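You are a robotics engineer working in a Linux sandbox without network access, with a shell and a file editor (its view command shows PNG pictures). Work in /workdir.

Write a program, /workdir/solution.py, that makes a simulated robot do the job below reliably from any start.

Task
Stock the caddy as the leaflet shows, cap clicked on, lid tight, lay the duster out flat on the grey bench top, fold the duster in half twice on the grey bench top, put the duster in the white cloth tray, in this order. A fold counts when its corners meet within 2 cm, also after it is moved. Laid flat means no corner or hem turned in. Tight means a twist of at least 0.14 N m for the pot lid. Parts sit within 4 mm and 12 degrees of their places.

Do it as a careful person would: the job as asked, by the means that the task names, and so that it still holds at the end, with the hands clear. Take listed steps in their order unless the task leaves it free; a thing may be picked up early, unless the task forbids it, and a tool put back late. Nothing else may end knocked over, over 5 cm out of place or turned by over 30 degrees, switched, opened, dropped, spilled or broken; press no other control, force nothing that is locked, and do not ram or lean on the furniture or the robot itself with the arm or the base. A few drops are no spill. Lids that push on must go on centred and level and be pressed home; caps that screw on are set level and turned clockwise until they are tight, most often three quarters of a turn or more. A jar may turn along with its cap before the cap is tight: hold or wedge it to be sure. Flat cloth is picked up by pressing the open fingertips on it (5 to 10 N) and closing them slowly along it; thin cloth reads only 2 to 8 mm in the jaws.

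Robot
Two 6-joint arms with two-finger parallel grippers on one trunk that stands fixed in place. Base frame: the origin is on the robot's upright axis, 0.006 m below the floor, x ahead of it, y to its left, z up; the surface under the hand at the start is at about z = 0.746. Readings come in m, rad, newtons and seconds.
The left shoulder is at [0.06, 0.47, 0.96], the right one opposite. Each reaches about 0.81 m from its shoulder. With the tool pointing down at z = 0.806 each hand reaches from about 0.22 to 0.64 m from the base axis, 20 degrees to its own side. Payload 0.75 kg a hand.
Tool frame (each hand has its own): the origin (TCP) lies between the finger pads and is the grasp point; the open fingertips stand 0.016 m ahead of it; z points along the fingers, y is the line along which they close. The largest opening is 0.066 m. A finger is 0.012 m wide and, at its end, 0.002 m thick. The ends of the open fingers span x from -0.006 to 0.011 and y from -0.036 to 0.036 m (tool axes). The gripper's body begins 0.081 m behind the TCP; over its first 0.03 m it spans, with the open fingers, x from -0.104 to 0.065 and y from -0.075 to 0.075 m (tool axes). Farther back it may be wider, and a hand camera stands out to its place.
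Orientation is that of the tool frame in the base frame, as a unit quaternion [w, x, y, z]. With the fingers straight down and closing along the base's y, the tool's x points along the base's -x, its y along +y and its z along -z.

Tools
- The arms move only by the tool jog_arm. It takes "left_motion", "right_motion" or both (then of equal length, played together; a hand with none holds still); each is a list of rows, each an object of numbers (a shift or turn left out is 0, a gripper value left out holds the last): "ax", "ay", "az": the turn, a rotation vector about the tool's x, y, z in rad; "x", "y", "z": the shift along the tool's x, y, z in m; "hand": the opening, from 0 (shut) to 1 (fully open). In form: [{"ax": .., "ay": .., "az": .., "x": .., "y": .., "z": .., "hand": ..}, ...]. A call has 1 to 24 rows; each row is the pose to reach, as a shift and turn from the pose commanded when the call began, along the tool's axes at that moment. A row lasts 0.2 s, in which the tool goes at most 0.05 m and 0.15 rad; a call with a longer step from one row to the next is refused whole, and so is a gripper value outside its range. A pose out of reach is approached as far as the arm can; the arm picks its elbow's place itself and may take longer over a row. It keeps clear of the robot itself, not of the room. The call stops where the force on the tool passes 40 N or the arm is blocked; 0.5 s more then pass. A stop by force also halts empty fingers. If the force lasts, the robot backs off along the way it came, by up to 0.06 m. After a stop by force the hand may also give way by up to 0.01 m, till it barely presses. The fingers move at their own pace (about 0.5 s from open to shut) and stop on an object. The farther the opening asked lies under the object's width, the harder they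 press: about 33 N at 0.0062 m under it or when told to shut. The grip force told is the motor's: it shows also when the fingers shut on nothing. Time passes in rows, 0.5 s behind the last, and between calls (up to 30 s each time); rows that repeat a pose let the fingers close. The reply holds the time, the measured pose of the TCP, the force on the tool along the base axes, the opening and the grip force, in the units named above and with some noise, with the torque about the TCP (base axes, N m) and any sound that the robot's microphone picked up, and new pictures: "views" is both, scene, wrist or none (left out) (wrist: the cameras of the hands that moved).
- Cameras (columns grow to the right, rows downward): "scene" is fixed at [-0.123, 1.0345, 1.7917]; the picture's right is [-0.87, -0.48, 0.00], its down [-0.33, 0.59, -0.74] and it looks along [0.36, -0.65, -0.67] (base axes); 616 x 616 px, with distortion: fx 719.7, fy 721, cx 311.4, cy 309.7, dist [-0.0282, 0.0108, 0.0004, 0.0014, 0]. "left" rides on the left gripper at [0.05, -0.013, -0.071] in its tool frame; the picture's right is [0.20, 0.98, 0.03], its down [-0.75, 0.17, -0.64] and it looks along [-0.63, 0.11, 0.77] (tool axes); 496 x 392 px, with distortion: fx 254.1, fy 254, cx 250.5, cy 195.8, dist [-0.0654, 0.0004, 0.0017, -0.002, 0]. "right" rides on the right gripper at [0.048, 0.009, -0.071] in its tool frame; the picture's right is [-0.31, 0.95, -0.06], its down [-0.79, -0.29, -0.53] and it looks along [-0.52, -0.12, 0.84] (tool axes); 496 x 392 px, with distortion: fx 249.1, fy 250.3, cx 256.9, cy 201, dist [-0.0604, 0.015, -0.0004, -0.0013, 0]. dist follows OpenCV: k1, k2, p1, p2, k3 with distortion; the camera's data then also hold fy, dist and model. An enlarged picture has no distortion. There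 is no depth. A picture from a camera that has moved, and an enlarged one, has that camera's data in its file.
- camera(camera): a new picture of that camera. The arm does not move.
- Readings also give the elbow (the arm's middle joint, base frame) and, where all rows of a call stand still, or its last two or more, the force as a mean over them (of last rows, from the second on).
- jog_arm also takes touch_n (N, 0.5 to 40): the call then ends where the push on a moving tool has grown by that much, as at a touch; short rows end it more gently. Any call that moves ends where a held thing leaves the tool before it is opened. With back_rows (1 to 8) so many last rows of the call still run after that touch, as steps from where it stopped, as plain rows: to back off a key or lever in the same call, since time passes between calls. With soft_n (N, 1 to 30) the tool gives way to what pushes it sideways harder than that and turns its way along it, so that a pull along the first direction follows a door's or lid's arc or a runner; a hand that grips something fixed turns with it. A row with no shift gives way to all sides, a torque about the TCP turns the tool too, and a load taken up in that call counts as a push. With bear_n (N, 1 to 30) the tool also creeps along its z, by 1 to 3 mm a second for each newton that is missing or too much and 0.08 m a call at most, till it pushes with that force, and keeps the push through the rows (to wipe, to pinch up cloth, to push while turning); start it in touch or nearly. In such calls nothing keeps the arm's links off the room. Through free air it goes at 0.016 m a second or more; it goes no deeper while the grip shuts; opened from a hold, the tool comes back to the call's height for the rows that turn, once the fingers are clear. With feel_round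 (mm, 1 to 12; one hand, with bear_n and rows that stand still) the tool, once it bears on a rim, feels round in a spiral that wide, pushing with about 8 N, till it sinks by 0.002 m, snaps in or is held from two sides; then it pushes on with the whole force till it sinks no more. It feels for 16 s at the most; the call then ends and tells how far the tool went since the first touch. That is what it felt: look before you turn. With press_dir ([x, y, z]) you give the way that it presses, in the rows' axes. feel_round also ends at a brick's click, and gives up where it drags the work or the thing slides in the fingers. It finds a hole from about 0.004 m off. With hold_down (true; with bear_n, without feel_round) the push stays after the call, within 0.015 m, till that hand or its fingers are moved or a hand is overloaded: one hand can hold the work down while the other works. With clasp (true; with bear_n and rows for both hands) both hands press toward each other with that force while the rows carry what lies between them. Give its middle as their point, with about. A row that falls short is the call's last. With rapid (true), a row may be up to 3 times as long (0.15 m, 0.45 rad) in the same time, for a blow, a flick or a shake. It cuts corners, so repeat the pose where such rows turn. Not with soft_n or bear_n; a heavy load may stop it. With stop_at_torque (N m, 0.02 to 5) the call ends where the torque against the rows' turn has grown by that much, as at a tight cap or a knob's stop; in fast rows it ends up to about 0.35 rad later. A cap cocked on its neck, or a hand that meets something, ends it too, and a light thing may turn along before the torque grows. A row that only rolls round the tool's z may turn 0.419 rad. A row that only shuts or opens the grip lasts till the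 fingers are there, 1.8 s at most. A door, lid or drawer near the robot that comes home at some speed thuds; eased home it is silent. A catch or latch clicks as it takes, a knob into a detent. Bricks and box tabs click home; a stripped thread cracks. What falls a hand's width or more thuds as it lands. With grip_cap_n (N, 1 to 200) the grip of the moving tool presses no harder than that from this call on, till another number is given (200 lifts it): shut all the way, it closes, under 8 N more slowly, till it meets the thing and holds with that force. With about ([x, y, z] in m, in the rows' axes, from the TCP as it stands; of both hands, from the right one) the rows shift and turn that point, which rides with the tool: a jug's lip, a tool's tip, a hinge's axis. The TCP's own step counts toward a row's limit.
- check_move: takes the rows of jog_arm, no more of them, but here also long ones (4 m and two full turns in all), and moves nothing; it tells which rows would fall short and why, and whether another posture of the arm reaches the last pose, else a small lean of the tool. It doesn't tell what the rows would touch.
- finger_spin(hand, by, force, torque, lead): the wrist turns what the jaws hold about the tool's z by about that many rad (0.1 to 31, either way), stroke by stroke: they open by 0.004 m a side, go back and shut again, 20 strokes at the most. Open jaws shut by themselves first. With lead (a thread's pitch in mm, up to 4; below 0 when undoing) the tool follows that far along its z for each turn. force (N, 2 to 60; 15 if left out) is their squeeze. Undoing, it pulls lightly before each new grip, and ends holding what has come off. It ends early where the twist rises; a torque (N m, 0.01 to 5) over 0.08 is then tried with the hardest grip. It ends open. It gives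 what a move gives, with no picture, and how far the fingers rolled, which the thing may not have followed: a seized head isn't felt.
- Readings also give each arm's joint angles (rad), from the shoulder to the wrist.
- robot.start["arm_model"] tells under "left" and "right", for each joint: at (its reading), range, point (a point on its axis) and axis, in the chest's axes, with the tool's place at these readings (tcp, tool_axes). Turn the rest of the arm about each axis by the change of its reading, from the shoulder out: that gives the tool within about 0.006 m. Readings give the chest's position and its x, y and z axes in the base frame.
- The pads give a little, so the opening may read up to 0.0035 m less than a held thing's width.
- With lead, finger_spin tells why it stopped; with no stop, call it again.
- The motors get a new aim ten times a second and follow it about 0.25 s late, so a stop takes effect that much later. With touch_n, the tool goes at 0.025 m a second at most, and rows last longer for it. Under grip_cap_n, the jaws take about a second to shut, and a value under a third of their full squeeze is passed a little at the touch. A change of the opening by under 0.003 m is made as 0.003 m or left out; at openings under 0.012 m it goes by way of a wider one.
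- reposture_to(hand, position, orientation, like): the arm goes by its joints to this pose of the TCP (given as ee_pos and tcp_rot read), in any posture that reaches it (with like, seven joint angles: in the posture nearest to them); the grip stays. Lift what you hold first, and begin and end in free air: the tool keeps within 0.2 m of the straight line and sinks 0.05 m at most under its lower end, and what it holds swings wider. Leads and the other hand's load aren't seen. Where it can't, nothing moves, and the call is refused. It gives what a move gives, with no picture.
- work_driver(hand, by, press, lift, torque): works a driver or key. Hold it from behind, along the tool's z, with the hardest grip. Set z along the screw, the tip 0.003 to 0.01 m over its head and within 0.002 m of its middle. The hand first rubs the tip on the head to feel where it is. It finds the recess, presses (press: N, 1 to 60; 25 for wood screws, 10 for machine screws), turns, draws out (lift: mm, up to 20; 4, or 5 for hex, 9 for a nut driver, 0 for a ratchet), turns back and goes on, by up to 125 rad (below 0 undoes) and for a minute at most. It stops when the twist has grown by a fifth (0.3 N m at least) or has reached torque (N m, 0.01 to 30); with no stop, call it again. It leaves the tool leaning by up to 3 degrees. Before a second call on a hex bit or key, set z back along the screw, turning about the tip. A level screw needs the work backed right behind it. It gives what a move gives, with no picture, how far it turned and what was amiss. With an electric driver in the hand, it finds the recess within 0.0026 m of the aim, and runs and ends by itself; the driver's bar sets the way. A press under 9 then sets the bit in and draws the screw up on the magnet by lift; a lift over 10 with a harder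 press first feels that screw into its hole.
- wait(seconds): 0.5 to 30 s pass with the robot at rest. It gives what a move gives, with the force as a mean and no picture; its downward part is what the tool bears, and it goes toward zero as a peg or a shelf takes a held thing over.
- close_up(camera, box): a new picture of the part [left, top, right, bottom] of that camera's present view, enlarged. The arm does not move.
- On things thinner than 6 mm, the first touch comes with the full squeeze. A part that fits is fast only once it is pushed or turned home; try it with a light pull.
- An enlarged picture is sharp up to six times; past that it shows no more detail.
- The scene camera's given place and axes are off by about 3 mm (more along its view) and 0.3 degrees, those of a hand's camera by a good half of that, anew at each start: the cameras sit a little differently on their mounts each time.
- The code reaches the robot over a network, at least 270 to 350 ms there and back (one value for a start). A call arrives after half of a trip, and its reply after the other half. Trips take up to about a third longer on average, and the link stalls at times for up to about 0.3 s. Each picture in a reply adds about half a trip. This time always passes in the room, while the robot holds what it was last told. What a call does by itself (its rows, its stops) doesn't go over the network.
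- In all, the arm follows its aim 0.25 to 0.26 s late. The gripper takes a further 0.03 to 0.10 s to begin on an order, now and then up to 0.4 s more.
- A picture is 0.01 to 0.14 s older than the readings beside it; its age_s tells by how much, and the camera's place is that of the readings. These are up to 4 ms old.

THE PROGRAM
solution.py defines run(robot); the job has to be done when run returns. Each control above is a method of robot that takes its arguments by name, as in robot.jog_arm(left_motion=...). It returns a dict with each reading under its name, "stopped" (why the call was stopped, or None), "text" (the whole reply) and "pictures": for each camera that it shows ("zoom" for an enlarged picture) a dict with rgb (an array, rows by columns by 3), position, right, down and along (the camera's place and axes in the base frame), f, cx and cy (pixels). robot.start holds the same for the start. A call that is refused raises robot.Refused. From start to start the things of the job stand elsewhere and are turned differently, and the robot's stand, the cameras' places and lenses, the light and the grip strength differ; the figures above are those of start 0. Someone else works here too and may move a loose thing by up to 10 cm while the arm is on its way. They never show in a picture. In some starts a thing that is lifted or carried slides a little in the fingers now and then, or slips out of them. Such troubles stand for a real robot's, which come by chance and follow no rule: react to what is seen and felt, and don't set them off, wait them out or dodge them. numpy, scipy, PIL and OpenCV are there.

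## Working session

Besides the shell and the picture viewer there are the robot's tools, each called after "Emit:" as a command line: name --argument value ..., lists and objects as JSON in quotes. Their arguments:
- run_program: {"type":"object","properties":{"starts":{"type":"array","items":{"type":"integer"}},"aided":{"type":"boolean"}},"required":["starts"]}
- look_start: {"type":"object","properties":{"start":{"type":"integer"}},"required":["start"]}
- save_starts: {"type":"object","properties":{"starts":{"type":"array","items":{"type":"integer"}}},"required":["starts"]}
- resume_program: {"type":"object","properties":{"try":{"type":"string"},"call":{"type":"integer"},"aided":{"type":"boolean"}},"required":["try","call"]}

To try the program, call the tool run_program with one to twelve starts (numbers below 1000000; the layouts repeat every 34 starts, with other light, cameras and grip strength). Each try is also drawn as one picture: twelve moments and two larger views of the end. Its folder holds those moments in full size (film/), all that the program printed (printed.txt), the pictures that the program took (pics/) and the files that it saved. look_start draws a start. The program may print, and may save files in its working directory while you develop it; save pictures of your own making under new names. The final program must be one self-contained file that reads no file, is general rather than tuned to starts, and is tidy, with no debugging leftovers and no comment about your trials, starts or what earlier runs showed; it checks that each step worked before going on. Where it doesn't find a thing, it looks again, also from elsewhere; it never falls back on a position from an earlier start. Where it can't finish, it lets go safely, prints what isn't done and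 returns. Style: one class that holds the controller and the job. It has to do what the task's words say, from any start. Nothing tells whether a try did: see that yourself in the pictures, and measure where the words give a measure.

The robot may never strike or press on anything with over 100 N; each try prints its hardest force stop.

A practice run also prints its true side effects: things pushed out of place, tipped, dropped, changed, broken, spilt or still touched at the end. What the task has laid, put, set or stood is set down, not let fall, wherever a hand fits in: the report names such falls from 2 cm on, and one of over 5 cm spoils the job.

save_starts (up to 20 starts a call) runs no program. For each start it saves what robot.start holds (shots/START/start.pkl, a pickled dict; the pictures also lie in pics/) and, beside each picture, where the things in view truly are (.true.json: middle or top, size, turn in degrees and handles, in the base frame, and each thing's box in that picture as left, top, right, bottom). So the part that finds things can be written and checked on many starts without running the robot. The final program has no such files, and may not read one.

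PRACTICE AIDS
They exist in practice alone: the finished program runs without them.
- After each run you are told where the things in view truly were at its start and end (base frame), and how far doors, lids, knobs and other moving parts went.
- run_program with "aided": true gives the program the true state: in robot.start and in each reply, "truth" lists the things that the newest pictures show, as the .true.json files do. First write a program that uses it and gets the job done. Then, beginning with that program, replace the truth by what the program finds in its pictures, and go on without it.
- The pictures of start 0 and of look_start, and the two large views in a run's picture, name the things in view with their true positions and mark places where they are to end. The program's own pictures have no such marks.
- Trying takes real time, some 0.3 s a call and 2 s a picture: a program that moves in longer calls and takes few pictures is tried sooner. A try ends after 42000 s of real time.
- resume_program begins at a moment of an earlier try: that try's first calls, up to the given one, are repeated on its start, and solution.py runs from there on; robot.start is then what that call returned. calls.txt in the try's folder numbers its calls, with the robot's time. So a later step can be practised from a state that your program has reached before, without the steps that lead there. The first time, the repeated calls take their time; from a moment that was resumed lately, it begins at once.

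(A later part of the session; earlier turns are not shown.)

View /workdir/tmp/o.png

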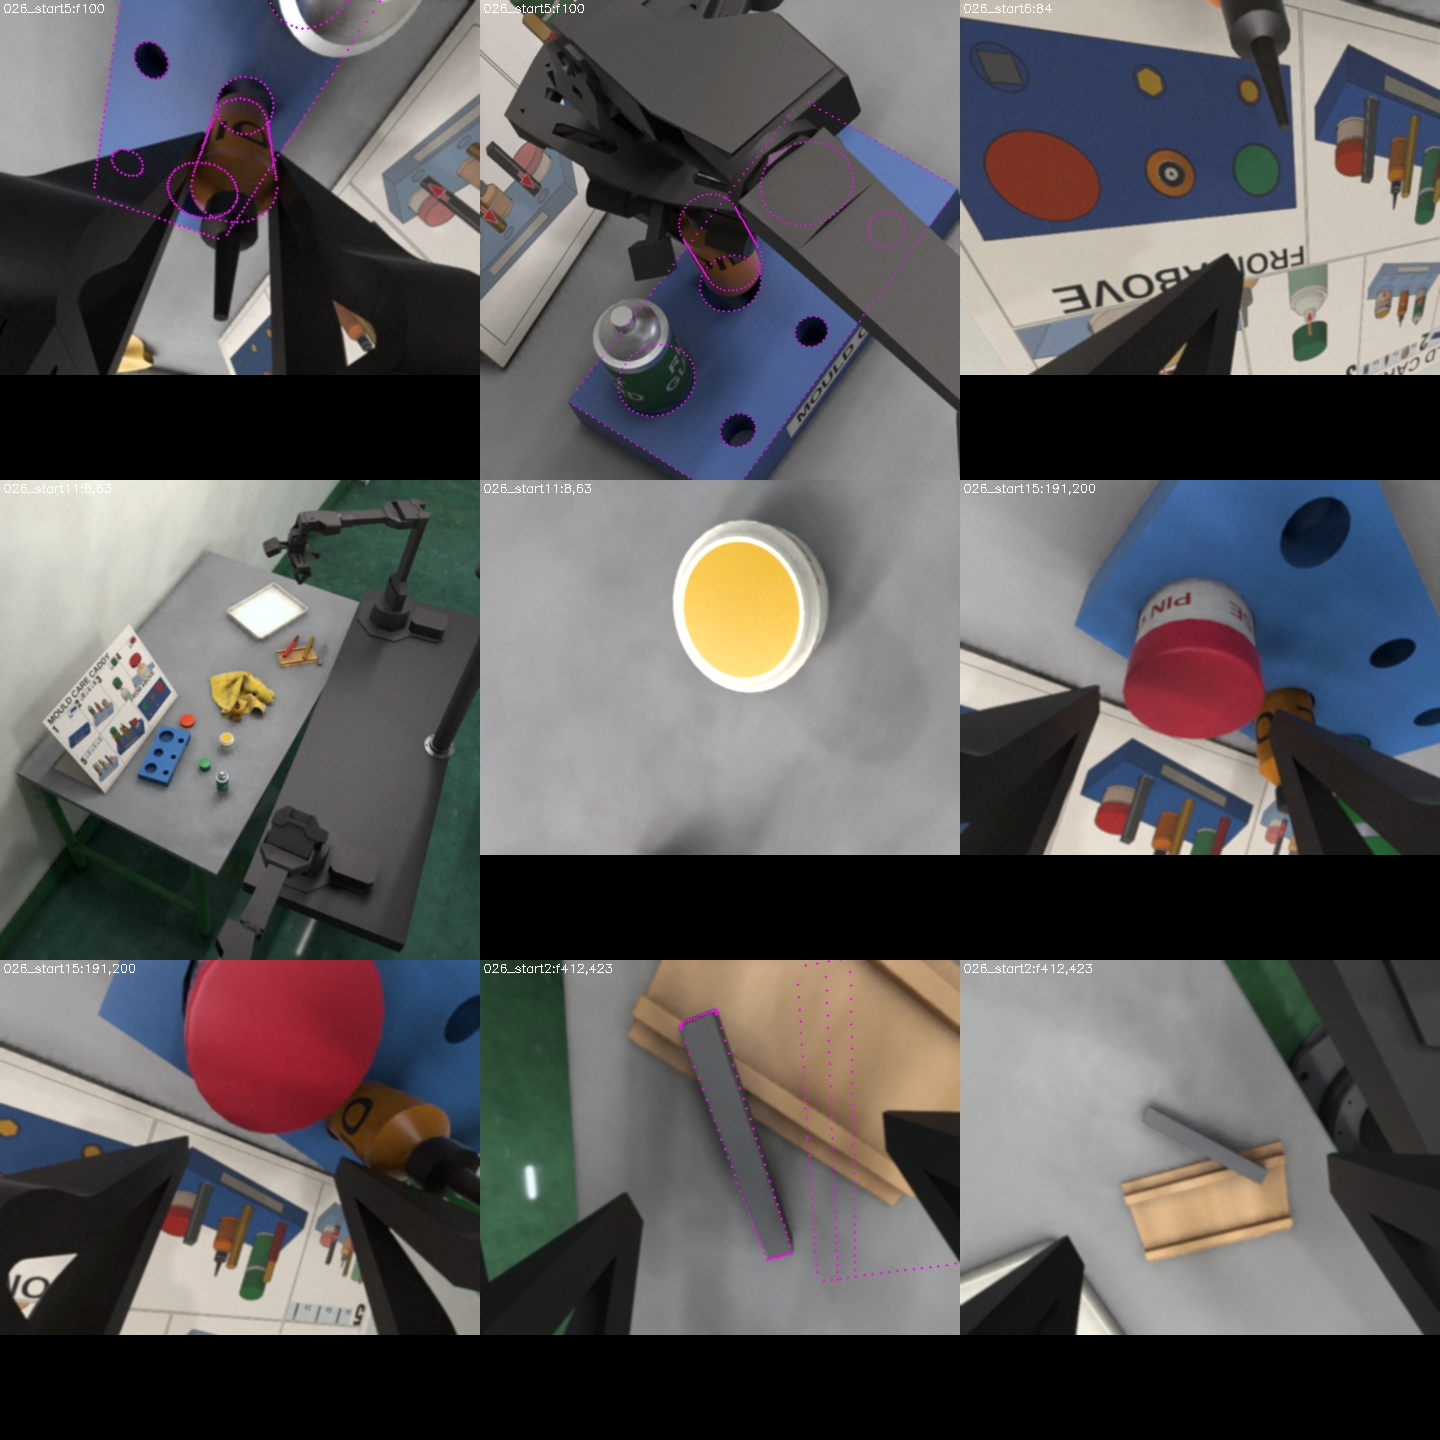

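```bash
cd /workdir && cat > tmp/lg.py <<'E'
from dev.util import *
run,h,a,b=sys.argv[1],sys.argv[2],int(sys.argv[3]),int(sys.argv[4])
log=pickle.load(open(f'runs/{run}/log.pkl','rb'))
for i,l in enumerate(log):
    if a<=l['n']<=b and l['control']=='jog_arm':
        r=l['reply'];aim=log[min(i+1,len(log)-1)]['aim'][h];T=l['tool'][h];rows=l['args'].get(h+'_motion',[])
        print(l['n'],len(rows),(T[:3,3]*1000).round(1),'yaw',round(np.degrees(bearing(-T[:,0]))),'q',l['q'][h],'q-aim',((l['q'][h]-aim)*1000).round().astype(int),r[h+'_wrist_force'],r[h+'_grip_width'])
E
python tmp/lg.py 026_start15 left 183 200; python tmp/lg.py 026_start5 left 93 105;  tmp/n.sh '026_start2' '^\[2[6-9][0-9] ' 150 | head -20; tmp/n.sh '026_start2' '^\[4[34][0-9] ' 150 | tail -7
```

```text
183 3 [642.5 196.9 817.6] yaw 20 q [ 0.56  1.1   0.62 -0.44  1.18  1.03] q-aim [ 2 -3 27  0 -6  4] [-3.7, 2.5, 0.4] 0.0585
184 3 [643.9 196.4 816.9] yaw 21 q [ 0.56  1.1   0.62 -0.43  1.17  1.03] q-aim [ 1 -6 42  3 -4  0] [-8.3, 6.0, 1.5] 0.0585
185 1 [644.7 195.7 817.2] yaw 21 q [ 0.56  1.1   0.62 -0.43  1.16  1.03] q-aim [  1  -6  42   3 -10   2] [0.7, -1.0, 0.3] 0.0453
186 4 [643.9 196.7 816.8] yaw 21 q [ 0.56  1.11  0.6  -0.43  1.18  1.03] q-aim [  1 -29   9  -9 -13   3] [-4.9, 2.7, 15.6] 0.0453
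187 17 [643.8 198.6 816. ] yaw -71 q [ 0.35  1.11  0.61  0.33  1.18 -1.01] q-aim [  0 -28  10   5 -10   2] [2.4, -0.1, 17.5] 0.0453
188 3 [644.3 197.8 816.2] yaw -71 q [ 0.35  1.1   0.62  0.33  1.17 -1.  ] q-aim [-2 19 26 -2 -2  2] [1.2, -1.0, 1.8] 0.0453
189 1 [644.  198.4 812.2] yaw -71 q [ 0.35  1.1   0.64  0.32  1.16 -1.  ] q-aim [ -2  18  40  -5 -16   2] [11.1, -4.5, -1.0] 0.0583
190 17 [642.8 195.1 829.2] yaw 21 q [ 0.57  1.09  0.6  -0.43  1.2   1.02] q-aim [-2 -6 39  4 -6  1] [-8.5, 5.6, 0.9] 0.0583
192 3 [643.9 196.  822.4] yaw 21 q [ 0.56  1.09  0.62 -0.43  1.17  1.03] q-aim [  2 -11  32   5  -7   1] [1.4, -0.9, 2.0] 0.0583
193 3 [644.  197.1 814.8] yaw 21 q [ 0.56  1.1   0.63 -0.43  1.16  1.03] q-aim [  0 -11  39   6 -15   1] [1.5, -1.2, 0.7] 0.0583
194 1 [645.  197.2 814. ] yaw 21 q [ 0.56  1.11  0.62 -0.44  1.16  1.03] q-aim [  0  -4  28   3 -11   1] [4.5, -4.4, 7.1] 0.0453
195 4 [642.7 198.3 814.4] yaw 22 q [ 0.56  1.1   0.63 -0.44  1.17  1.05] q-aim [ -3 -15  23 -12 -30  21] [8.3, -3.3, 6.1] 0.0453
196 17 [642.6 199.8 813.5] yaw -72 q [ 0.35  1.11  0.62  0.33  1.18 -1.02] q-aim [  0 -33  26   6 -18  -8] [-5.4, 1.9, 13.7] 0.0453
197 3 [643.  199.5 813.7] yaw -71 q [ 0.35  1.1   0.64  0.33  1.16 -1.02] q-aim [ -5  12  49  -3 -14 -12] [11.2, -3.8, -0.2] 0.0453
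198 1 [642.4 198.4 813.3] yaw -71 q [ 0.35  1.1   0.63  0.33  1.17 -1.01] q-aim [ -3  13  47  -3 -12  -8] [3.9, -1.3, -2.0] 0.0583
199 17 [658.1 220.4 839.5] yaw 20 q [ 0.53  1.08  0.6  -0.45  1.2   0.97] q-aim [-2 -2 15  5 -1 -4] [-2.6, 7.6, 5.3] 0.0587
93 8 [427.4 233.7 809.1] yaw -33 q [0.56 0.5  1.73 0.02 0.89 0.09] q-aim [ 0 -3  2  3  7 -2] [0.7, 0.8, 1.5] 0.0439
94 3 [426.8 231.9 801.6] yaw -33 q [0.57 0.51 1.74 0.02 0.87 0.1 ] q-aim [-2 -5  5  3  2  3] [1.2, -0.5, 2.2] 0.0439
95 3 [425.4 232.6 798.6] yaw -33 q [0.57 0.52 1.74 0.02 0.87 0.1 ] q-aim [-1  2  6  1  4  1] [-0.3, 0.8, 1.7] 0.0266
96 6 [426.2 232.2 845.3] yaw -33 q [0.56 0.43 1.7  0.03 0.99 0.09] q-aim [ 1 23 18 -1 -1 -1] [-0.7, 0.0, -2.4] 0.0266
97 9 [606.1 264.  857.5] yaw -88 q [ 0.35  0.98  0.65  0.01  1.5  -1.08] q-aim [ -3 -15  48   0 -13  -3] [-8.6, 2.3, -1.1] 0.0266
98 4 [607.2 256.4 839.4] yaw -88 q [ 0.36  1.01  0.64  0.03  1.47 -1.07] q-aim [-3  1  9  0 10 -8] [-2.4, 0.7, 2.2] 0.0266
101 3 [609.1 260.  837. ] yaw -88 q [ 0.38  1.05  0.58 -0.04  1.52 -1.05] q-aim [-4  3 13  6  2 -5] [-9.9, 3.9, -0.7] 0.0266
102 3 [608.  260.9 827.8] yaw -88 q [ 0.37  1.06  0.6  -0.04  1.5  -1.06] q-aim [-5 10 -3 -5  4 -5] [6.8, -2.4, 5.7] 0.0266
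103 3 [607.4 258.4 826.9] yaw -88 q [ 0.38  1.04  0.63 -0.04  1.47 -1.05] q-aim [-2 -3 14 -4 -9 -7] [9.2, -3.1, 7.9] 0.0266
104 4 [607.5 255.5 825.4] yaw -88 q [ 0.38  1.04  0.63 -0.03  1.46 -1.05] q-aim [  7 -10   4   0   1   3] [3.6, -2.9, 8.7] 0.0266
105 11 [606.5 252.4 823.1] yaw -89 q [ 0.38  1.04  0.65 -0.02  1.44 -1.06] q-aim [  9 -15  23   8 -18  -6] [10.0, -6.1, 10.4] 0.0266
== 026_start2
[261 488.2] pick brush [-0.33 0.65 -0.09] lean 0.2982 play 0.01 room 0.5783
[262 489.9] closed right brush 0.0138
[268 505.0] meet 0.6063 [2.93 0.33 0.08] [ 0.03 -2.71 -0.27] ([0.6, -0.5, -0.3], -57.0, 35)
[272 513.1] closed left brush 0.0138
[279 527.2] track [0.13] True [-0.13 0.46 0. ] ([-0.5, 0.4, 0.0], 73.0, 0)
[279 527.2] load brush polish 0.3133 [ 0.82 -0.91 -3.66]
[279 527.2] fit [0.55 0.49] [ 0.31 -0.71 -3.49] [0.01 0.31 1.85] ([1.1, -0.4, -1.9], -62.0, 1)
[281 531.5] over [-0.32 1.41 0.14]
[282 533.1] down [ 0.75 0.41 -0.54] [-1.7 1.7 1.1]
[283 536.2] down [-0.54 0.49 -2. ] [-2.3 0.2 0.4]
[284 537.9] sink [ 1.99 -1.97 18.44] [ 1.2 -1. 2.1]
[285 539.6] sink [ 0.78 -1.8 13.95] [ 0.5 -0.4 1.9]
[286 541.3] sink [ 2.47 -2.09 11.44] [0.3 0.1 3. ]
[287 543.0] sink [ 1.36 -1.98 7.26] [ 2.2 -2.3 1.3]
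[288 544.7] sink [ 2.34 -3.54 5.76] [-7. 7.3 0.6]
[289 547.7] FAILED stock ('brush',) the brush is stuck
[296 556.5] track [0.17] True [ 0.35 -0.13 0. ] ([-0.2, 0.3, 0.0], 73.0, 0)
[296 556.5] load brush polish 0.2562 [-1.65 1.65 -0.38]
[296 556.5] fit [0.63 0.32] [-2.95 1.74 0.22] [ 0.16 2.17 -0.18] ([0.6, 0.2, -2.0], -52.0, 3)
[434 828.6] rest 0.1979 ([13.1, -38.1, -0.0], -115.0, 0) 15.231
[434 828.6] sight stone 0.695 ([4.6, -2.5, -2.0], 66.0, 98)
[437 833.9] pick stone [ 0.35 -0.1 0.1 ] lean 0.7144 play 0.016 room 0.2866
[438 836.4] closed right stone 0.0109
[445 855.0] meet 0.4148 [-0.62 0.36 -0.76] [ 0.53 0.74 -0.62] ([1.0, -1.3, -0.7], 36.0, 53)
[447 859.5] RESYNC left [-34.48 11.54 11.88 8.53 2.59 -15.93]
[447 859.5] FAILED stock ('stone',) something is in the hand's way
```

```bash
cd /workdir && cat > tmp/b5.py <<'E'
from dev.util import *
V=views('026_start11');j=state('026_start11');c=np.array([.408,.068,j.level]);ims=[]
for n,e in V.items():
    if e[1]['control']!='camera' or n>140: continue
    v=load(e);P=project(v,c+np.outer([0,.1],UP));p=P.mean(0)
    if not in_picture(v,p,5): continue
    r=int(.07*v['lens'][0,0]/length(c-v['eye']));im=cv2.resize(cv2.getRectSubPix(bgr(v['image']),(2*r,2*r),tuple(map(float,p))),(200,200),interpolation=cv2.INTER_CUBIC)
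    g=j.guesses('oil',v,level_grid(c,.02,.004).reshape(-1,3));cv2.putText(im,f"{n} {g[0][0] if g else 0:.2f}",(3,14),0,.5,(255,0,255));ims.append(im)
    print(n,sample(v['hsv'],project(v,c+np.outer([.01,.05],UP)+.014*unit(flat(v['eye']-c)))).ravel(),sample(v['hsv'],project(v,np.array([[.43,-.03,j.level+.03]]))))
while len(ims)%7: ims.append(ims[0]*0)
cv2.imwrite('tmp/o.png',np.vstack([np.hstack(ims[i:i+7]) for i in range(0,len(ims),7)]))
E
python tmp/b5.py | head; cat tmp/f2.py
```

```text
3 [73.59  0.07  0.81 31.23  0.77  0.56] [[41.42  0.73  0.75]]
5 [74.38  0.02  0.8  34.43  0.76  0.56] [[45.65  0.72  0.75]]
7 [32.94  0.56  0.53 35.2   0.8   0.56] [[42.36  0.78  0.55]]
8 [31.49  0.58  0.52 35.22  0.8   0.56] [[42.53  0.79  0.54]]
22 [41.02  0.73  1.21 33.28  0.87  1.34] [[40.22  0.52  1.25]]
41 [29.59  0.7   0.64 31.57  0.77  1.01] [[38.    0.6   0.71]]
56 [32.08  0.58  0.5  34.91  0.81  0.53] [[32.18  0.04  0.8 ]]
60 [32.47  0.55  0.52 35.39  0.78  0.55] [[42.44  0.78  0.55]]
62 [28.37  0.52  0.49 31.03  0.71  0.62] [[39.87  0.74  0.56]]
65 [35.61  0.8   0.64 32.74  0.92  0.91] [[37.15  0.72  0.96]]
import sys;sys.path.insert(0,'/workdir')
from dev.util import *
def shot(i):
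    st=pickle.load(open(f'shots/{i}/start.pkl','rb'));T={}
    for c in ('left','right','scene'): T.update({x['name']:x for x in json.load(open(f'shots/{i}/pics/000_{c}.true.json'))['things']})
    class Rb: start=st
    j=Job(Rb);lv=T['care caddy']['foot_top_z'][0];j.level=lv
    v=make_view(st['pictures']['scene'],j.scene_frame,j.grey['scene']);j.balance('scene',v,np.array([.45,.1,lv]));v=make_view(st['pictures']['scene'],j.scene_frame,j.grey['scene'])
    return st,T,j,v
if __name__=='__main__':
  for i in range(34):
    st,T,j,v=shot(i);b=T.get('grey bench top')
    s=f"{i:2d} chest {np.degrees(bearing(np.array(st['chest axes'][0]))):.1f} cam {v['eye']}"
    if b:
      B=pose(about_z(np.radians(b['yaw'])),b['top']);s+=f" bench {b['top'][:2]} {b['yaw']}"
      for n in ('leaflet','cloth tray','tool rest','duster','care caddy'):
        if n in T: p=carry(inverse(B),T[n]['centre']);s+=f" | {n[:5]} {p[0]:.2f} {p[1]:.2f} {T[n].get('yaw',b['yaw'])-b['yaw']:.0f}"
    print(s)
```

View /workdir/tmp/o.png

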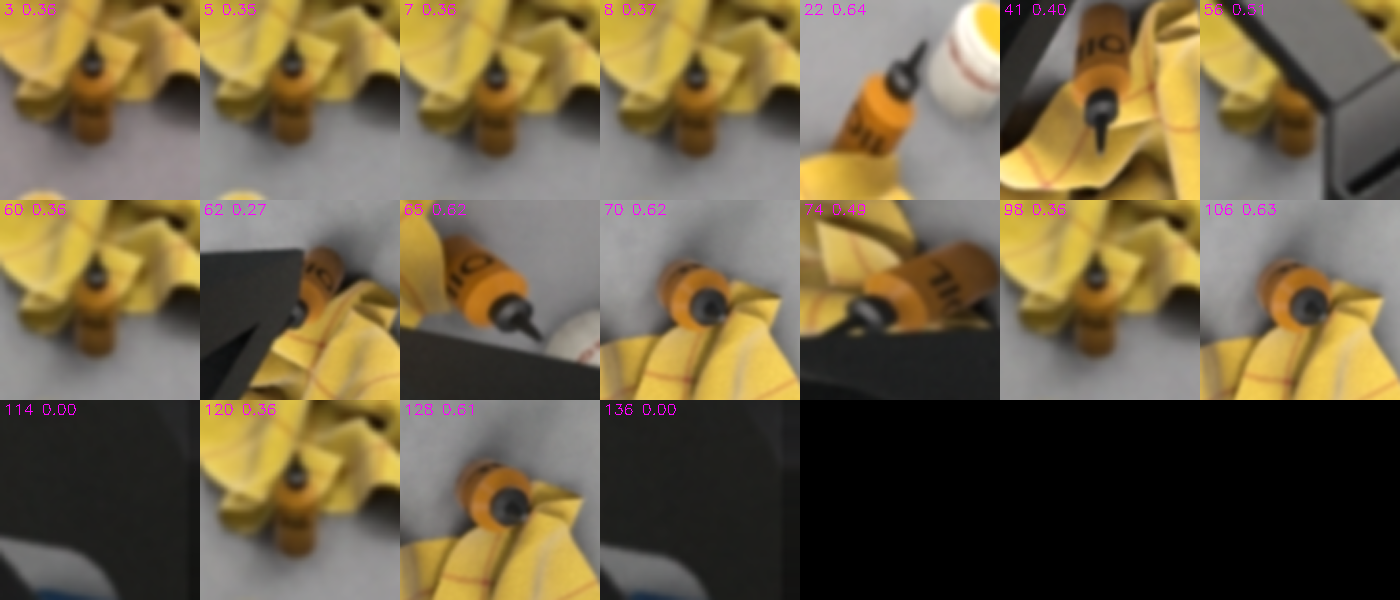

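```bash
cd /workdir && cat > tmp/e1.py <<'E'
from dev.ed import *
F='50_find.py'
sub(F,'''        if not len(centres):
            return []''','''        if name == "oil":
            unlike_cap = cv2.erode(np.maximum(view["hsv"][..., 2] - 0.3, 2 * view["hsv"][..., 1:].prod(-1)), np.ones((3, 3)))
            centres = centres[sample(unlike_cap, project(view, centres + 0.078 * UP)) < 0.3]
        if not len(centres):
            return []''')
sub('10_head.py','''(("can", "cap"), ("oil", "pot", "duster", "rest", "rod"), ("lid", "brush"))''','''(("can", "cap"), ("oil", "pot", "rest", "rod"), ("pot", "duster"), ("lid", "brush"))''')
sub(F,'''if score > (0.4 if name in BANDS else 0.25) and''','''if score > {"oil": 0.3}.get(name, 0.4 if name in BANDS else 0.25) and''')
sub(F,'''        if best[0] > {"pot": 0.7, "can": 0.55}.get(name, 0.6 if name in BANDS else 0.3):''','''        least = {"pot": 0.7, "can": 0.55, "oil": 0.55}.get(name, 0.6 if name in BANDS else 0.3)
        if best[0] > least - 0.04 * min(self.mishaps, 4):''')
put(F,'track_rest','''
    def track_rest(self, views, anew=False):
        """Correct the tool rest's place if it shows in some close views."""
        if "rest" not in self.place:
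            return
        guesses, outline = [self.place["rest"]], outline_of("rest")
        centres = level_grid(guesses[0][:3, 3], 0.055, 0.005).reshape(-1, 3)
        guesses += [likely_poses(view, outline, centres, np.arange(0, np.pi, 0.07), 0.003)[0][1] for view in views if anew]
        score, frame = max((polish(views, outline, guess, [0, 0, 0.08, 0.005, 0.007, 0], 0 * UP) for guess in guesses),
                           key=lambda entry: entry[0])
        self.note('rest', score, self.miss('rest', frame), np.degrees(bearing(frame[:, 0])))  #D
        if score > 0.3:
            self.place["rest"] = frame
''')
sub(F,'self.track_rest(views)','self.track_rest(views, anew=True)')
F='60_stock.py'
sub(F,'''        return min(gap, 0.015) * 50 + min(room, 0.2) + 15 * min(room, 0.0) - 0.08 * (abs(q[3]) + abs(q[5]))''',
'''        return (min(gap, 0.015) * 50 + min(room, 0.2) + 15 * min(room, 0.0) - 0.08 * (abs(q[3]) + abs(q[5]))
                - 2 * max(0.0, 0.95 - q[2]))''')
sub(F,'load=None, rises=(0.02, 0.045, 0.075)):','load=None, rises=(0.02, 0.045, 0.075), least=0.0005):')
sub(F,'if gap < 0.0005 or','if gap < least or')
sub(F,'''        for play, pushed in (''','''        to_duster = self.place.get("duster", frame)[:3, 3] - frame[:3, 3]
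        shunned = 0.7 * unit(to_duster) * (length(to_duster) < 0.14)
        for play, pushed in (''')
sub(F,'''(ease - abs(tool[2, 1]) + 40 * play, tool, width) for tool in tools
''','''(ease - abs(tool[2, 1]) - abs(tool[:3, 1] @ shunned) + 40 * play, tool, width) for tool in tools
''')
sub(F,'''    def pick(self, hand, name, grip):
        tool = self.best_hold(hand, (name, grip))[1]
        rise = self.extent(name)[:, 2].max() - carry(tool, TIPS)[2] + 0.025
        self.travel(hand, self.posture(hand, shifted(tool, (rise + 0.01) * UP)), OPENING)''','''    def sees(self, hand, tool, name):
        """Whether a hand at this pose has a thing's foot in its camera's picture."""
        pixel = self.wide_pixels(hand, self.place[name][None, :3, 3], tool @ self.mount[hand])[0]
        return name in BARS or (pixel > 25).all() and (pixel + 25 < self.wide[hand]["rgb"].shape[1::-1]).all()

    def pick(self, hand, name, grip):
        tool = self.best_hold(hand, (name, grip))[1]
        rise = self.extent(name)[:, 2].max() - carry(tool, TIPS)[2] + 0.025
        lookouts = [shifted(tool, (rise + more) * UP - back * flat(tool[:3, 2]))
                    for more in (0.01, 0.05, 0.1) for back in (0.0, 0.04, 0.08, 0.12, 0.18)]
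        lookout = next((lookout for lookout in lookouts if self.sees(hand, lookout, name)
                        and self.clearance(hand, self.posture(hand, lookout), skip=("duster",)) > 0.003), lookouts[0])
        self.travel(hand, self.posture(hand, lookout), OPENING)''')
sub(F,'if name not in BARS and self.sight(hand, name) > 0.004:','if name not in BARS and self.sees(hand, self.tool(hand), name) and self.sight(hand, name) > 0.004:')
put(F,'fit_bar','''
    @staticmethod
    def fit_load(views, name, guess, pivot):
        """The pose of a held part, which may have slid or swung between the pads: (score, pose)."""
        outline, spread = outline_of(name, True), [0.015, 0.05, 0.05 * (name in BARS), 0.002, 0.0012, 0.003]
        rolls = (0.0, np.pi / 6) if name == "rod" else (0.0,)
        options = [polish(views, outline, guess @ pose(about_z(roll), 0), spread, pivot) for roll in rolls]
        slides = np.array([guess @ shifted(hinge(about_y(pitch), pivot), [x, 0, z]) for pitch, x, z in itertools.product(
            sorted(np.arange(-14, 15) * 0.06, key=abs), np.arange(-3, 4) * 0.003, np.arange(-6, 7) * 0.003)])
        scores = np.mean([agreement(view, outline, slides, 0.002) for view in views], 0)
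        score, frame = polish(views, outline, slides[scores.argmax()], spread, pivot)
        return max(options + [(score - 0.04, frame)], key=lambda entry: entry[0])
''')
sub(F,'self.fit_bar(views, name, frame, [0.02, 0.05, 0.05, 0.002, 0.002, 0.003])','self.fit_load(views, name, frame, carry(inverse(self.held[giver][1]), PADS) * UP)')
sub(F,'self.fit_bar(views, name, guess, spread)','self.fit_load(views, name, guess, pivot)')
sub(F,'''                options.append((min(room, 0.4) + 30 * min(gap, 0.04) - 2 * spot[2]''','''                options.append((min(room, 0.4) + 30 * min(gap, 0.04) + 60 * min(gap, 0.025) - 2 * spot[2]''')
sub(F,'for lean in (1.57, 1.3, 1.85, -1.57, -1.3, -1.85, 1.0, 2.15)','for lean in (1.57, 1.35, 1.85, 2.15, -1.57, -1.85)')
put(F,'enter','''
    def enter(self, hand, name, aside):
        """Lower a part past the rim, stirring it if it stands on that; gives whether it went in."""
        _, home, rim, _ = SEATS[name]
        tool = shifted(self.upright(hand, name), aside + (rim - home) * UP)
        for gap in (0.008, 0.0035):
            if gap > 0.005 or self.foot_height(hand) > rim + gap + 0.001:
                self.approach(hand, tool, (gap,))
        self.note('over', (self.load_pose(hand) - self.seat(name, rim))[:3, 3] * 1000, self.q[hand])  #D
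        self.slide(hand, shifted(tool, -0.004 * UP), 0.003, touching=True)
        for radius in (0.0025, 0.0035, 0.0045, 0.006, 0.0):
            self.note('down', (self.load_pose(hand) - self.seat(name, rim))[:3, 3] * 1000, self.force(hand))  #D
            if self.foot_height(hand) < rim - 0.0025:
                return True
            if radius:
                self.stir(hand, radius)
        return False

    def sink(self, hand, name):
        """Lower a part that has entered; gives whether it got home without leaning over."""
        _, home, rim, _ = SEATS[name]
        urge, stalls = 0.0, 0
        while stalls < 4:
            before = self.foot_height(hand)
            goal = max(before - (0.005 if before > rim - 0.006 else 0.009), home - 0.002)
            self.slide(hand, shifted(self.upright(hand, name), (goal - home - urge) * UP), 0.005, touching=True)
            self.note('sink', (self.load_pose(hand) - self.seat(name))[:3, 3] * 1000, self.force(hand))  #D
            height = self.foot_height(hand)
            if length(flat((self.load_pose(hand) - self.seat(name))[:3, 3])) > 0.003 + 0.25 * (rim - height):
                return False
            if height < home + 0.002 or name == "cap":
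                return True
            urge = np.clip(urge + 0.6 * (height - goal), 0.0, 0.005)
            if height > before - 0.002:
                stalls += 1
                self.stir(hand, 0.003)
        return self.foot_height(hand) < home + 0.004
''')
s=open('src/60_stock.py').read();a=s.index('        for _ in range(5):\n            before = self.foot_height');b=s.index('        if name == "cap":\n            for force')
open('src/60_stock.py','w').write(s[:a]+s[b:])
sub(F,'heading(attempt * 2.4)):','heading(attempt * 2.4)) and self.sink(hand, name):')
sub(F,'''        elif self.foot_height(hand) > home + 0.004:
            raise RuntimeError(f"the {name} is stuck")
''','')
sub(F,'''            self.check_load(hand)
''','''            self.check_load(hand)
            if self.load_pose(hand)[2, 2] < np.cos(0.15):
                return self.slide(hand, shifted(self.tool(hand), 0.025 * UP))
''')
sub(F,'''self.ease(hand, tool, 0.056, ("lid", "pot"), rises=(0.03,)) is None or q[1] > JOINT_HIGH[1] - 0.03:''','''self.ease(hand, tool, 0.058, ("lid", "pot"), None, (0.025, 0.055), 0.002) is None or q[1] > JOINT_HIGH[1] - 0.03:''')
sub(F,'''            options.append((min(len(stroke), 16) - 10 * lean, stroke))''','''            bend = min((self.posture(hand, tool)[2] for tool in stroke[len(stroke) // 2:][:1]), default=0.0)
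            options.append((min(len(stroke), 16) - 10 * lean - 8 * max(0.0, 0.85 - bend), stroke))''')
sub(F,'self.approach(hand, stroke[0], (0.005, 0.0))','self.approach(hand, stroke[0], (0.016, 0.005, 0.0))')
sub(F,'''        self.follow({hand: [self.posture(hand, shifted(tool, 0.012 * UP)) for tool in stroke[end::-1]]})''','''        raised = [shifted(tool, 0.05 * UP) for tool in stroke[end::-1]]
        self.follow({hand: self.straight_path(hand, stroke[end], raised[0]) + self.straight_path(hand, raised[0], raised[-1])})''')
sub(F,'shifted(here(stroke)[0], 0.035 * UP)), 0.058)','shifted(here(stroke)[0], 0.05 * UP)), 0.058)')
sub(F,'''                return self.slide(hand, shifted(here(stroke)[0], 0.06 * UP))''','''                return''')
E
./py tmp/e1.py; python build.py tmp/y1.py; python -c "import solution"
```

```text
(no output)
```

Emit:
run_program --starts '[2,15,5,6,11,13,14,16]' --aided true

```text
start 2: the program ran to its end; ended at 693 s after 359 calls; force stops 0; side effects: none; picture: runs/027_start2/film.png
truly, at the start (base frame, m): care caddy middle [0.539, 0.125, 0.749], turned 73.0 degrees; spray can middle [0.279, 0.244, 0.785], turned -31.0 degrees; grease pot middle [0.565, 0.261, 0.76], turned -95.0 degrees; oil bottle middle [0.491, 0.307, 0.785], turned -130.0 degrees; wire brush middle [0.338, -0.409, 0.748], turned -113.0 degrees; brass rod middle [0.312, -0.421, 0.752], turned -119.0 degrees; polishing stone middle [0.272, -0.429, 0.748], turned 64.0 degrees; can cap middle [0.334, 0.07, 0.748], turned -27.0 degrees; pot lid middle [0.303, -0.064, 0.741], turned -66.0 degrees; duster middle [0.46, -0.123, 0.753], its own corners [[0.376, -0.062, 0.735], [0.371, -0.173, 0.737], [0.54, -0.132, 0.735], [0.522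, -0.009, 0.741]], 27% lying open; grey bench top top [0.556, -0.123, 0.734], turned -91.0 degrees; white cloth tray top [0.553, -0.367, 0.738], turned -108.0 degrees; cloth tray middle [0.553, -0.367, 0.747], turned -108.0 degrees; tool rest middle [0.3, -0.386, 0.74], turned -116.0 degrees
truly, at the end (base frame, m): care caddy middle [0.538, 0.125, 0.749], turned 72.0 degrees; spray can middle [0.501, 0.07, 0.792], turned -25.0 degrees; grease pot middle [0.539, 0.184, 0.767], turned 97.0 degrees; oil bottle middle [0.52, 0.126, 0.792], turned 165.0 degrees; wire brush middle [0.549, 0.054, 0.797], turned -83.0 degrees; brass rod middle [0.567, 0.11, 0.796], turned 50.0 degrees; polishing stone middle [0.586, 0.171, 0.791], turned 72.0 degrees; can cap middle [0.501, 0.07, 0.835], turned -12.0 degrees; pot lid middle [0.539, 0.184, 0.791], turned 58.0 degrees; duster middle [0.46, -0.123, 0.753], its own corners [[0.376, -0.062, 0.735], [0.371, -0.173, 0.737], [0.54, -0.132, 0.735], [0.522, -0.009, 0.741]], 27% lying open; white cloth tray top [0.553, -0.367, 0.738], turned -108.0 degrees; cloth tray middle [0.553, -0.367, 0.747], turned -108.0 degrees; leaflet middle [0.77, 0.189, 0.867], turned -95.0 degrees; tool rest middle [0.3, -0.386, 0.74], turned -117.0 degrees

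start 15: the program ran to its end; ended at 674 s after 365 calls; force stops 3, the hardest at 55 N; side effects: care stone is still touched; picture: runs/027_start15/film.png
truly, at the start (base frame, m): care caddy middle [0.642, 0.257, 0.763], turned -103.0 degrees; spray can middle [0.347, -0.102, 0.798], turned -150.0 degrees; grease pot middle [0.572, 0.125, 0.774], turned -113.0 degrees; oil bottle middle [0.55, 0.414, 0.798], turned 157.0 degrees; wire brush middle [0.317, -0.426, 0.767], turned 135.0 degrees; brass rod middle [0.422, -0.409, 0.766], turned 136.0 degrees; polishing stone middle [0.372, -0.419, 0.766], turned 161.0 degrees; can cap middle [0.41, 0.219, 0.761], turned 9.0 degrees; pot lid middle [0.45, 0.11, 0.754], turned -49.0 degrees; duster middle [0.561, -0.129, 0.764], its own corners [[0.488, -0.042, 0.749], [0.457, -0.16, 0.749], [0.616, -0.148, 0.749], [0.622, -0.029, 0.749]], 30% lying open; grey bench top top [0.622, -0.092, 0.748], turned -91.0 degrees; white cloth tray top [0.633, -0.419, 0.752], turned -135.0 degrees; tool rest middle [0.382, -0.415, 0.754], turned -61.0 degrees; cloth tray middle [0.633, -0.419, 0.76], turned -135.0 degrees
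truly, at the end (base frame, m): care caddy middle [0.641, 0.258, 0.763], turned -105.0 degrees; spray can middle [0.675, 0.315, 0.805], turned -98.0 degrees; grease pot middle [0.644, 0.196, 0.781], turned 142.0 degrees; oil bottle middle [0.659, 0.257, 0.805], turned -160.0 degrees; wire brush middle [0.628, 0.328, 0.81], turned 166.0 degrees; brass rod middle [0.382, -0.416, 0.766], turned 9.0 degrees; polishing stone middle [0.364, -0.421, 0.768], turned -169.0 degrees; can cap middle [0.675, 0.315, 0.849], turned 62.0 degrees; pot lid middle [0.644, 0.196, 0.804], turned 124.0 degrees; duster middle [0.561, -0.129, 0.764], its own corners [[0.488, -0.042, 0.749], [0.457, -0.16, 0.749], [0.616, -0.148, 0.749], [0.622, -0.029, 0.749]], 30% lying open; grey bench top top [0.622, -0.092, 0.748], turned -91.0 degrees; white cloth tray top [0.633, -0.419, 0.752], turned -135.0 degrees; tool rest middle [0.385, -0.414, 0.754], turned -61.0 degrees; leaflet middle [0.836, 0.228, 0.88], turned -92.0 degrees; cloth tray middle [0.633, -0.419, 0.76], turned -135.0 degrees
Traceback (most recent call last):
  File "solution.py", line 1922, in run
    try: experiment(job)
         ~~~~~~~~~~^^^^^
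  File "solution.py", line 1929, in experiment
    j.achieve(j.stock,n,tries=5);j.mark(n)
    ~~~~~~~~~^^^^^^^^^^^^^^^^^^^
  File "solution.py", line 1821, in achieve
    raise RuntimeError(trouble)
RuntimeError: stopped in row 3 (right hand): the force on the tool passed its limit at 41 N (the readings are from after the stop); the commanded pose is now the measured one

start 5: the program ran to its end; ended at 715 s after 376 calls; force stops 0; side effects: none; picture: runs/027_start5/film.png
truly, at the start (base frame, m): care caddy middle [0.59, 0.26, 0.763], turned -99.0 degrees; spray can middle [0.504, 0.235, 0.799], turned -144.0 degrees; grease pot middle [0.334, 0.009, 0.774], turned 47.0 degrees; oil bottle middle [0.426, 0.236, 0.799], turned -5.0 degrees; wire brush middle [0.337, -0.472, 0.765], turned 47.0 degrees; brass rod middle [0.3, -0.447, 0.763], turned 47.0 degrees; polishing stone middle [0.266, -0.418, 0.763], turned 47.0 degrees; can cap middle [0.42, 0.083, 0.762], turned 64.0 degrees; pot lid middle [0.515, 0.058, 0.755], turned -77.0 degrees; duster middle [0.461, -0.173, 0.765], its own corners [[0.348, -0.135, 0.749], [0.388, -0.242, 0.751], [0.538, -0.148, 0.749], [0.459, -0.051, 0.749]], 32% lying open; grey bench top top [0.573, -0.142, 0.748], turned -96.0 degrees; white cloth tray top [0.609, -0.366, 0.752], turned -101.0 degrees; tool rest middle [0.334, -0.408, 0.754], turned -133.0 degrees
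truly, at the end (base frame, m): care caddy middle [0.588, 0.261, 0.763], turned -101.0 degrees; spray can middle [0.617, 0.319, 0.806], turned -140.0 degrees; grease pot middle [0.593, 0.2, 0.781], turned -70.0 degrees; oil bottle middle [0.606, 0.263, 0.806], turned 70.0 degrees; wire brush middle [0.57, 0.33, 0.811], turned 34.0 degrees; brass rod middle [0.558, 0.271, 0.81], turned -53.0 degrees; polishing stone middle [0.545, 0.209, 0.805], turned -10.0 degrees; can cap middle [0.617, 0.319, 0.849], turned 83.0 degrees; pot lid middle [0.593, 0.2, 0.805], turned 59.0 degrees; duster middle [0.461, -0.173, 0.765], its own corners [[0.348, -0.135, 0.749], [0.388, -0.242, 0.751], [0.538, -0.148, 0.749], [0.459, -0.051, 0.749]], 32% lying open; grey bench top top [0.573, -0.142, 0.748], turned -96.0 degrees; white cloth tray top [0.609, -0.366, 0.752], turned -101.0 degrees; cloth tray middle [0.609, -0.366, 0.761], turned -101.0 degrees; tool rest middle [0.335, -0.408, 0.754], turned -133.0 degrees

start 6: the program ran to its end; ended at 780 s after 397 calls; force stops 0; side effects: none; picture: runs/027_start6/film.png
truly, at the start (base frame, m): care caddy middle [0.533, 0.333, 0.756], turned -65.0 degrees; spray can middle [0.43, 0.216, 0.792], turned -158.0 degrees; grease pot middle [0.333, 0.169, 0.767], turned -125.0 degrees; oil bottle middle [0.65, -0.024, 0.791], turned 52.0 degrees; wire brush middle [0.41, -0.355, 0.76], turned 63.0 degrees; brass rod middle [0.367, -0.371, 0.758], turned 86.0 degrees; polishing stone middle [0.324, -0.382, 0.747], turned -134.0 degrees; can cap middle [0.313, 0.02, 0.755], turned 52.0 degrees; pot lid middle [0.531, 0.073, 0.748], turned -174.0 degrees; duster middle [0.533, -0.136, 0.761], its own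 corners [[0.479, -0.066, 0.742], [0.455, -0.179, 0.756], [0.59, -0.144, 0.742], [0.596, -0.026, 0.761]], 24% lying open; grey bench top top [0.605, -0.113, 0.741], turned -89.0 degrees; white cloth tray top [0.617, -0.453, 0.745], turned -113.0 degrees; tool rest middle [0.413, -0.337, 0.747], turned -94.0 degrees; cloth tray middle [0.617, -0.453, 0.754], turned -113.0 degrees
truly, at the end (base frame, m): care caddy middle [0.53, 0.333, 0.756], turned -68.0 degrees; spray can middle [0.521, 0.399, 0.799], turned -135.0 degrees; grease pot middle [0.57, 0.286, 0.774], turned 31.0 degrees; oil bottle middle [0.544, 0.345, 0.798], turned 117.0 degrees; wire brush middle [0.477, 0.38, 0.804], turned 69.0 degrees; brass rod middle [0.499, 0.326, 0.803], turned -40.0 degrees; polishing stone middle [0.527, 0.266, 0.798], turned 23.0 degrees; can cap middle [0.521, 0.399, 0.842], turned 101.0 degrees; pot lid middle [0.57, 0.286, 0.798], turned -137.0 degrees; duster middle [0.533, -0.136, 0.761], its own corners [[0.479, -0.066, 0.742], [0.455, -0.179, 0.756], [0.59, -0.144, 0.742], [0.596, -0.026, 0.761]], 24% lying open; grey bench top top [0.605, -0.113, 0.741], turned -89.0 degrees; white cloth tray top [0.617, -0.453, 0.745], turned -113.0 degrees; tool rest middle [0.411, -0.338, 0.747], turned -94.0 degrees; cloth tray middle [0.617, -0.453, 0.754], turned -113.0 degrees; leaflet middle [0.798, 0.073, 0.874], turned -92.0 degrees

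start 11: the program ran to its end; ended at 486 s after 270 calls; force stops 0; side effects: none; picture: runs/027_start11/film.png
truly, at the start (base frame, m): care caddy middle [0.56, 0.292, 0.76], turned -86.0 degrees; spray can middle [0.35, 0.332, 0.796], turned -1.0 degrees; grease pot middle [0.4, 0.181, 0.771], turned -61.0 degrees; oil bottle middle [0.41, 0.07, 0.795], turned 102.0 degrees; wire brush middle [0.35, -0.285, 0.764], turned 117.0 degrees; brass rod middle [0.291, -0.304, 0.763], turned 100.0 degrees; polishing stone middle [0.239, -0.301, 0.751], turned 7.0 degrees; can cap middle [0.433, 0.276, 0.758], turned 25.0 degrees; pot lid middle [0.555, 0.141, 0.751], turned 148.0 degrees; duster middle [0.428, -0.028, 0.764], its own corners [[0.34, 0.032, 0.746], [0.33, -0.066, 0.752], [0.518, -0.013, 0.746], [0.427, 0.072, 0.78]], 30% lying open; grey bench top top [0.553, -0.052, 0.745], turned -96.0 degrees; white cloth tray top [0.491, -0.425, 0.749], turned -117.0 degrees; tool rest middle [0.32, -0.263, 0.751], turned -57.0 degrees; cloth tray middle [0.491, -0.425, 0.757], turned -117.0 degrees
truly, at the end (base frame, m): care caddy middle [0.584, 0.297, 0.76], turned -120.0 degrees; spray can middle [0.631, 0.343, 0.802], turned -18.0 degrees; grease pot middle [0.57, 0.238, 0.778], turned 123.0 degrees; oil bottle middle [0.601, 0.292, 0.802], turned 27.0 degrees; wire brush middle [0.35, -0.285, 0.764], turned 117.0 degrees; brass rod middle [0.291, -0.304, 0.763], turned 100.0 degrees; polishing stone middle [0.239, -0.301, 0.751], turned 7.0 degrees; can cap middle [0.631, 0.343, 0.846], turned 9.0 degrees; pot lid middle [0.57, 0.238, 0.802], turned 167.0 degrees; duster middle [0.428, -0.028, 0.764], its own corners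 [[0.34, 0.032, 0.746], [0.33, -0.066, 0.752], [0.518, -0.013, 0.746], [0.404, 0.081, 0.748]], 30% lying open; grey bench top top [0.553, -0.052, 0.745], turned -96.0 degrees; white cloth tray top [0.491, -0.425, 0.749], turned -117.0 degrees; leaflet middle [0.757, 0.251, 0.878], turned -97.0 degrees; tool rest middle [0.32, -0.263, 0.751], turned -57.0 degrees; cloth tray middle [0.491, -0.425, 0.757], turned -117.0 degrees
Traceback (most recent call last):
  File "solution.py", line 1922, in run
    try: experiment(job)
         ~~~~~~~~~~^^^^^
  File "solution.py", line 1930, in experiment
    if n=='lid': j.achieve(j.tighten_lid,tries=2);j.mark('tight')
                 ~~~~~~~~~^^^^^^^^^^^^^^^^^^^^^^^
  File "solution.py", line 1821, in achieve
    raise RuntimeError(trouble)
RuntimeError: the caddy is not where it was

start 13: the program ran to its end; ended at 666 s after 356 calls; force stops 0; side effects: none; picture: runs/027_start13/film.png
truly, at the start (base frame, m): care caddy middle [0.551, 0.35, 0.76], turned 61.0 degrees; spray can middle [0.476, 0.218, 0.795], turned -122.0 degrees; grease pot middle [0.386, 0.15, 0.771], turned -18.0 degrees; oil bottle middle [0.383, 0.405, 0.795], turned 91.0 degrees; wire brush middle [0.359, -0.245, 0.765], turned -82.0 degrees; brass rod middle [0.317, -0.271, 0.763], turned -68.0 degrees; polishing stone middle [0.272, -0.269, 0.763], turned -66.0 degrees; can cap middle [0.342, 0.239, 0.758], turned -101.0 degrees; pot lid middle [0.398, 0.273, 0.751], turned -120.0 degrees; duster middle [0.513, -0.03, 0.765], its own corners [[0.444, 0.041, 0.746], [0.422, -0.066, 0.746], [0.574, -0.034, 0.746], [0.577, 0.074, 0.746]], 26% lying open; grey bench top top [0.563, 0.019, 0.745], turned -92.0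 degrees; white cloth tray top [0.537, -0.273, 0.749], turned -77.0 degrees; tool rest middle [0.329, -0.279, 0.751], turned -82.0 degrees; cloth tray middle [0.537, -0.273, 0.757], turned -77.0 degrees; leaflet middle [0.771, 0.327, 0.877], turned -89.0 degrees
truly, at the end (base frame, m): care caddy middle [0.55, 0.351, 0.76], turned 61.0 degrees; spray can middle [0.504, 0.304, 0.802], turned -108.0 degrees; grease pot middle [0.563, 0.411, 0.778], turned -127.0 degrees; oil bottle middle [0.532, 0.355, 0.802], turned 151.0 degrees; wire brush middle [0.548, 0.28, 0.808], turned 70.0 degrees; brass rod middle [0.575, 0.332, 0.807], turned -49.0 degrees; polishing stone middle [0.605, 0.386, 0.802], turned -27.0 degrees; can cap middle [0.504, 0.304, 0.846], turned -95.0 degrees; pot lid middle [0.563, 0.411, 0.802], turned 38.0 degrees; duster middle [0.513, -0.03, 0.765], its own corners [[0.444, 0.041, 0.746], [0.422, -0.066, 0.746], [0.574, -0.034, 0.746], [0.577, 0.074, 0.746]], 26% lying open; grey bench top top [0.563, 0.019, 0.745], turned -92.0 degrees; white cloth tray top [0.537, -0.273, 0.749], turned -77.0 degrees; cloth tray middle [0.537, -0.273, 0.757], turned -77.0 degrees; tool rest middle [0.33, -0.279, 0.751], turned -82.0 degrees; leaflet middle [0.771, 0.327, 0.877], turned -89.0 degrees

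start 14: the program ran to its end; ended at 315 s after 195 calls; force stops 0; side effects: care cap is still touched; picture: runs/027_start14/film.png
truly, at the start (base frame, m): care caddy middle [0.581, 0.273, 0.763], turned -97.0 degrees; spray can middle [0.356, 0.102, 0.799], turned -79.0 degrees; grease pot middle [0.338, -0.071, 0.774], turned 130.0 degrees; oil bottle middle [0.474, 0.053, 0.798], turned -22.0 degrees; wire brush middle [0.389, -0.425, 0.767], turned -35.0 degrees; brass rod middle [0.346, -0.43, 0.766], turned 9.0 degrees; polishing stone middle [0.288, -0.43, 0.754], turned 7.0 degrees; can cap middle [0.611, 0.073, 0.762], turned 124.0 degrees; pot lid middle [0.312, 0.173, 0.755], turned -107.0 degrees; duster middle [0.503, -0.111, 0.768], its own corners [[0.41, -0.066, 0.749], [0.437, -0.172, 0.763], [0.566, -0.103, 0.749], [0.547, 0.01, 0.756]], 24% lying open; grey bench top top [0.6, -0.11, 0.748], turned -89.0 degrees; white cloth tray top [0.623, -0.374, 0.752], turned -115.0 degrees; tool rest middle [0.37, -0.411, 0.754], turned -35.0 degrees; cloth tray middle [0.623, -0.374, 0.761], turned -115.0 degrees
truly, at the end (base frame, m): care caddy middle [0.581, 0.273, 0.763], turned -97.0 degrees; spray can middle [0.606, 0.335, 0.806], turned -50.0 degrees; grease pot middle [0.591, 0.213, 0.781], turned -140.0 degrees; oil bottle middle [0.599, 0.277, 0.805], turned 73.0 degrees; wire brush middle [0.389, -0.425, 0.767], turned -35.0 degrees; brass rod middle [0.346, -0.43, 0.766], turned 9.0 degrees; polishing stone middle [0.288, -0.43, 0.754], turned 7.0 degrees; can cap middle [0.608, 0.333, 0.876], turned 165.0 degrees; pot lid middle [0.312, 0.173, 0.755], turned -107.0 degrees; duster middle [0.503,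 -0.111, 0.768], its own corners [[0.41, -0.066, 0.749], [0.437, -0.172, 0.763], [0.566, -0.103, 0.749], [0.547, 0.01, 0.756]], 24% lying open; grey bench top top [0.6, -0.11, 0.748], turned -89.0 degrees; white cloth tray top [0.623, -0.374, 0.752], turned -115.0 degrees; leaflet middle [0.794, 0.174, 0.881], turned -96.0 degrees; tool rest middle [0.37, -0.411, 0.754], turned -35.0 degrees; cloth tray middle [0.623, -0.374, 0.761], turned -115.0 degrees
Traceback (most recent call last):
  File "solution.py", line 1922, in run
    try: experiment(job)
         ~~~~~~~~~~^^^^^
  File "solution.py", line 1929, in experiment
    j.achieve(j.stock,n,tries=5);j.mark(n)
    ~~~~~~~~~^^^^^^^^^^^^^^^^^^^
  File "solution.py", line 1821, in achieve
    raise RuntimeError(trouble)
RuntimeError: the caddy is not where it was

start 16: the program ran to its end; ended at 371 s after 216 calls; force stops 0; side effects: care lid is still touched; picture: runs/027_start16/film.png
truly, at the start (base frame, m): care caddy middle [0.611, 0.265, 0.754], turned -85.0 degrees; spray can middle [0.369, 0.165, 0.789], turned -49.0 degrees; grease pot middle [0.324, 0.369, 0.765], turned -95.0 degrees; oil bottle middle [0.648, 0.015, 0.789], turned -157.0 degrees; wire brush middle [0.375, -0.389, 0.758], turned 75.0 degrees; brass rod middle [0.33, -0.384, 0.756], turned 86.0 degrees; polishing stone middle [0.286, -0.372, 0.745], turned 17.0 degrees; can cap middle [0.451, 0.19, 0.752], turned 90.0 degrees; pot lid middle [0.369, -0.041, 0.745], turned 7.0 degrees; duster middle [0.521, -0.077, 0.756], its own corners [[0.454, -0.002, 0.739], [0.435, -0.113, 0.751], [0.572, -0.096, 0.739], [0.566, 0.034, 0.739]], 30% lying open; grey bench top top [0.604, -0.064, 0.739], turned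 -93.0 degrees; white cloth tray top [0.648, -0.294, 0.743], turned -120.0 degrees; tool rest middle [0.386, -0.355, 0.745], turned -94.0 degrees
truly, at the end (base frame, m): care caddy middle [0.613, 0.264, 0.754], turned -84.0 degrees; spray can middle [0.624, 0.33, 0.796], turned -21.0 degrees; grease pot middle [0.638, 0.209, 0.772], turned 130.0 degrees; oil bottle middle [0.631, 0.272, 0.796], turned -83.0 degrees; wire brush middle [0.375, -0.389, 0.758], turned 75.0 degrees; brass rod middle [0.33, -0.384, 0.756], turned 86.0 degrees; polishing stone middle [0.286, -0.372, 0.745], turned 17.0 degrees; can cap middle [0.624, 0.33, 0.84], turned 108.0 degrees; pot lid middle [0.638, 0.209, 0.797], turned 166.0 degrees; duster middle [0.521, -0.077, 0.756], its own corners [[0.454, -0.002, 0.739], [0.435, -0.113, 0.751], [0.572, -0.096, 0.739], [0.566, 0.034, 0.739]], 30% lying open; grey bench top top [0.604, -0.064, 0.739], turned -93.0 degrees; white cloth tray top [0.648, -0.294, 0.743], turned -120.0 degrees; leaflet middle [0.846, 0.104, 0.871], turned -95.0 degrees; tool rest middle [0.386, -0.355, 0.745], turned -94.0 degrees
Traceback (most recent call last):
  File "solution.py", line 1922, in run
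    try: experiment(job)
         ~~~~~~~~~~^^^^^
  File "solution.py", line 1930, in experiment
    if n=='lid': j.achieve(j.tighten_lid,tries=2);j.mark('tight')
                 ~~~~~~~~~^^^^^^^^^^^^^^^^^^^^^^^
  File "solution.py", line 1821, in achieve
    raise RuntimeError(trouble)
RuntimeError: the jaws missed the lid
```

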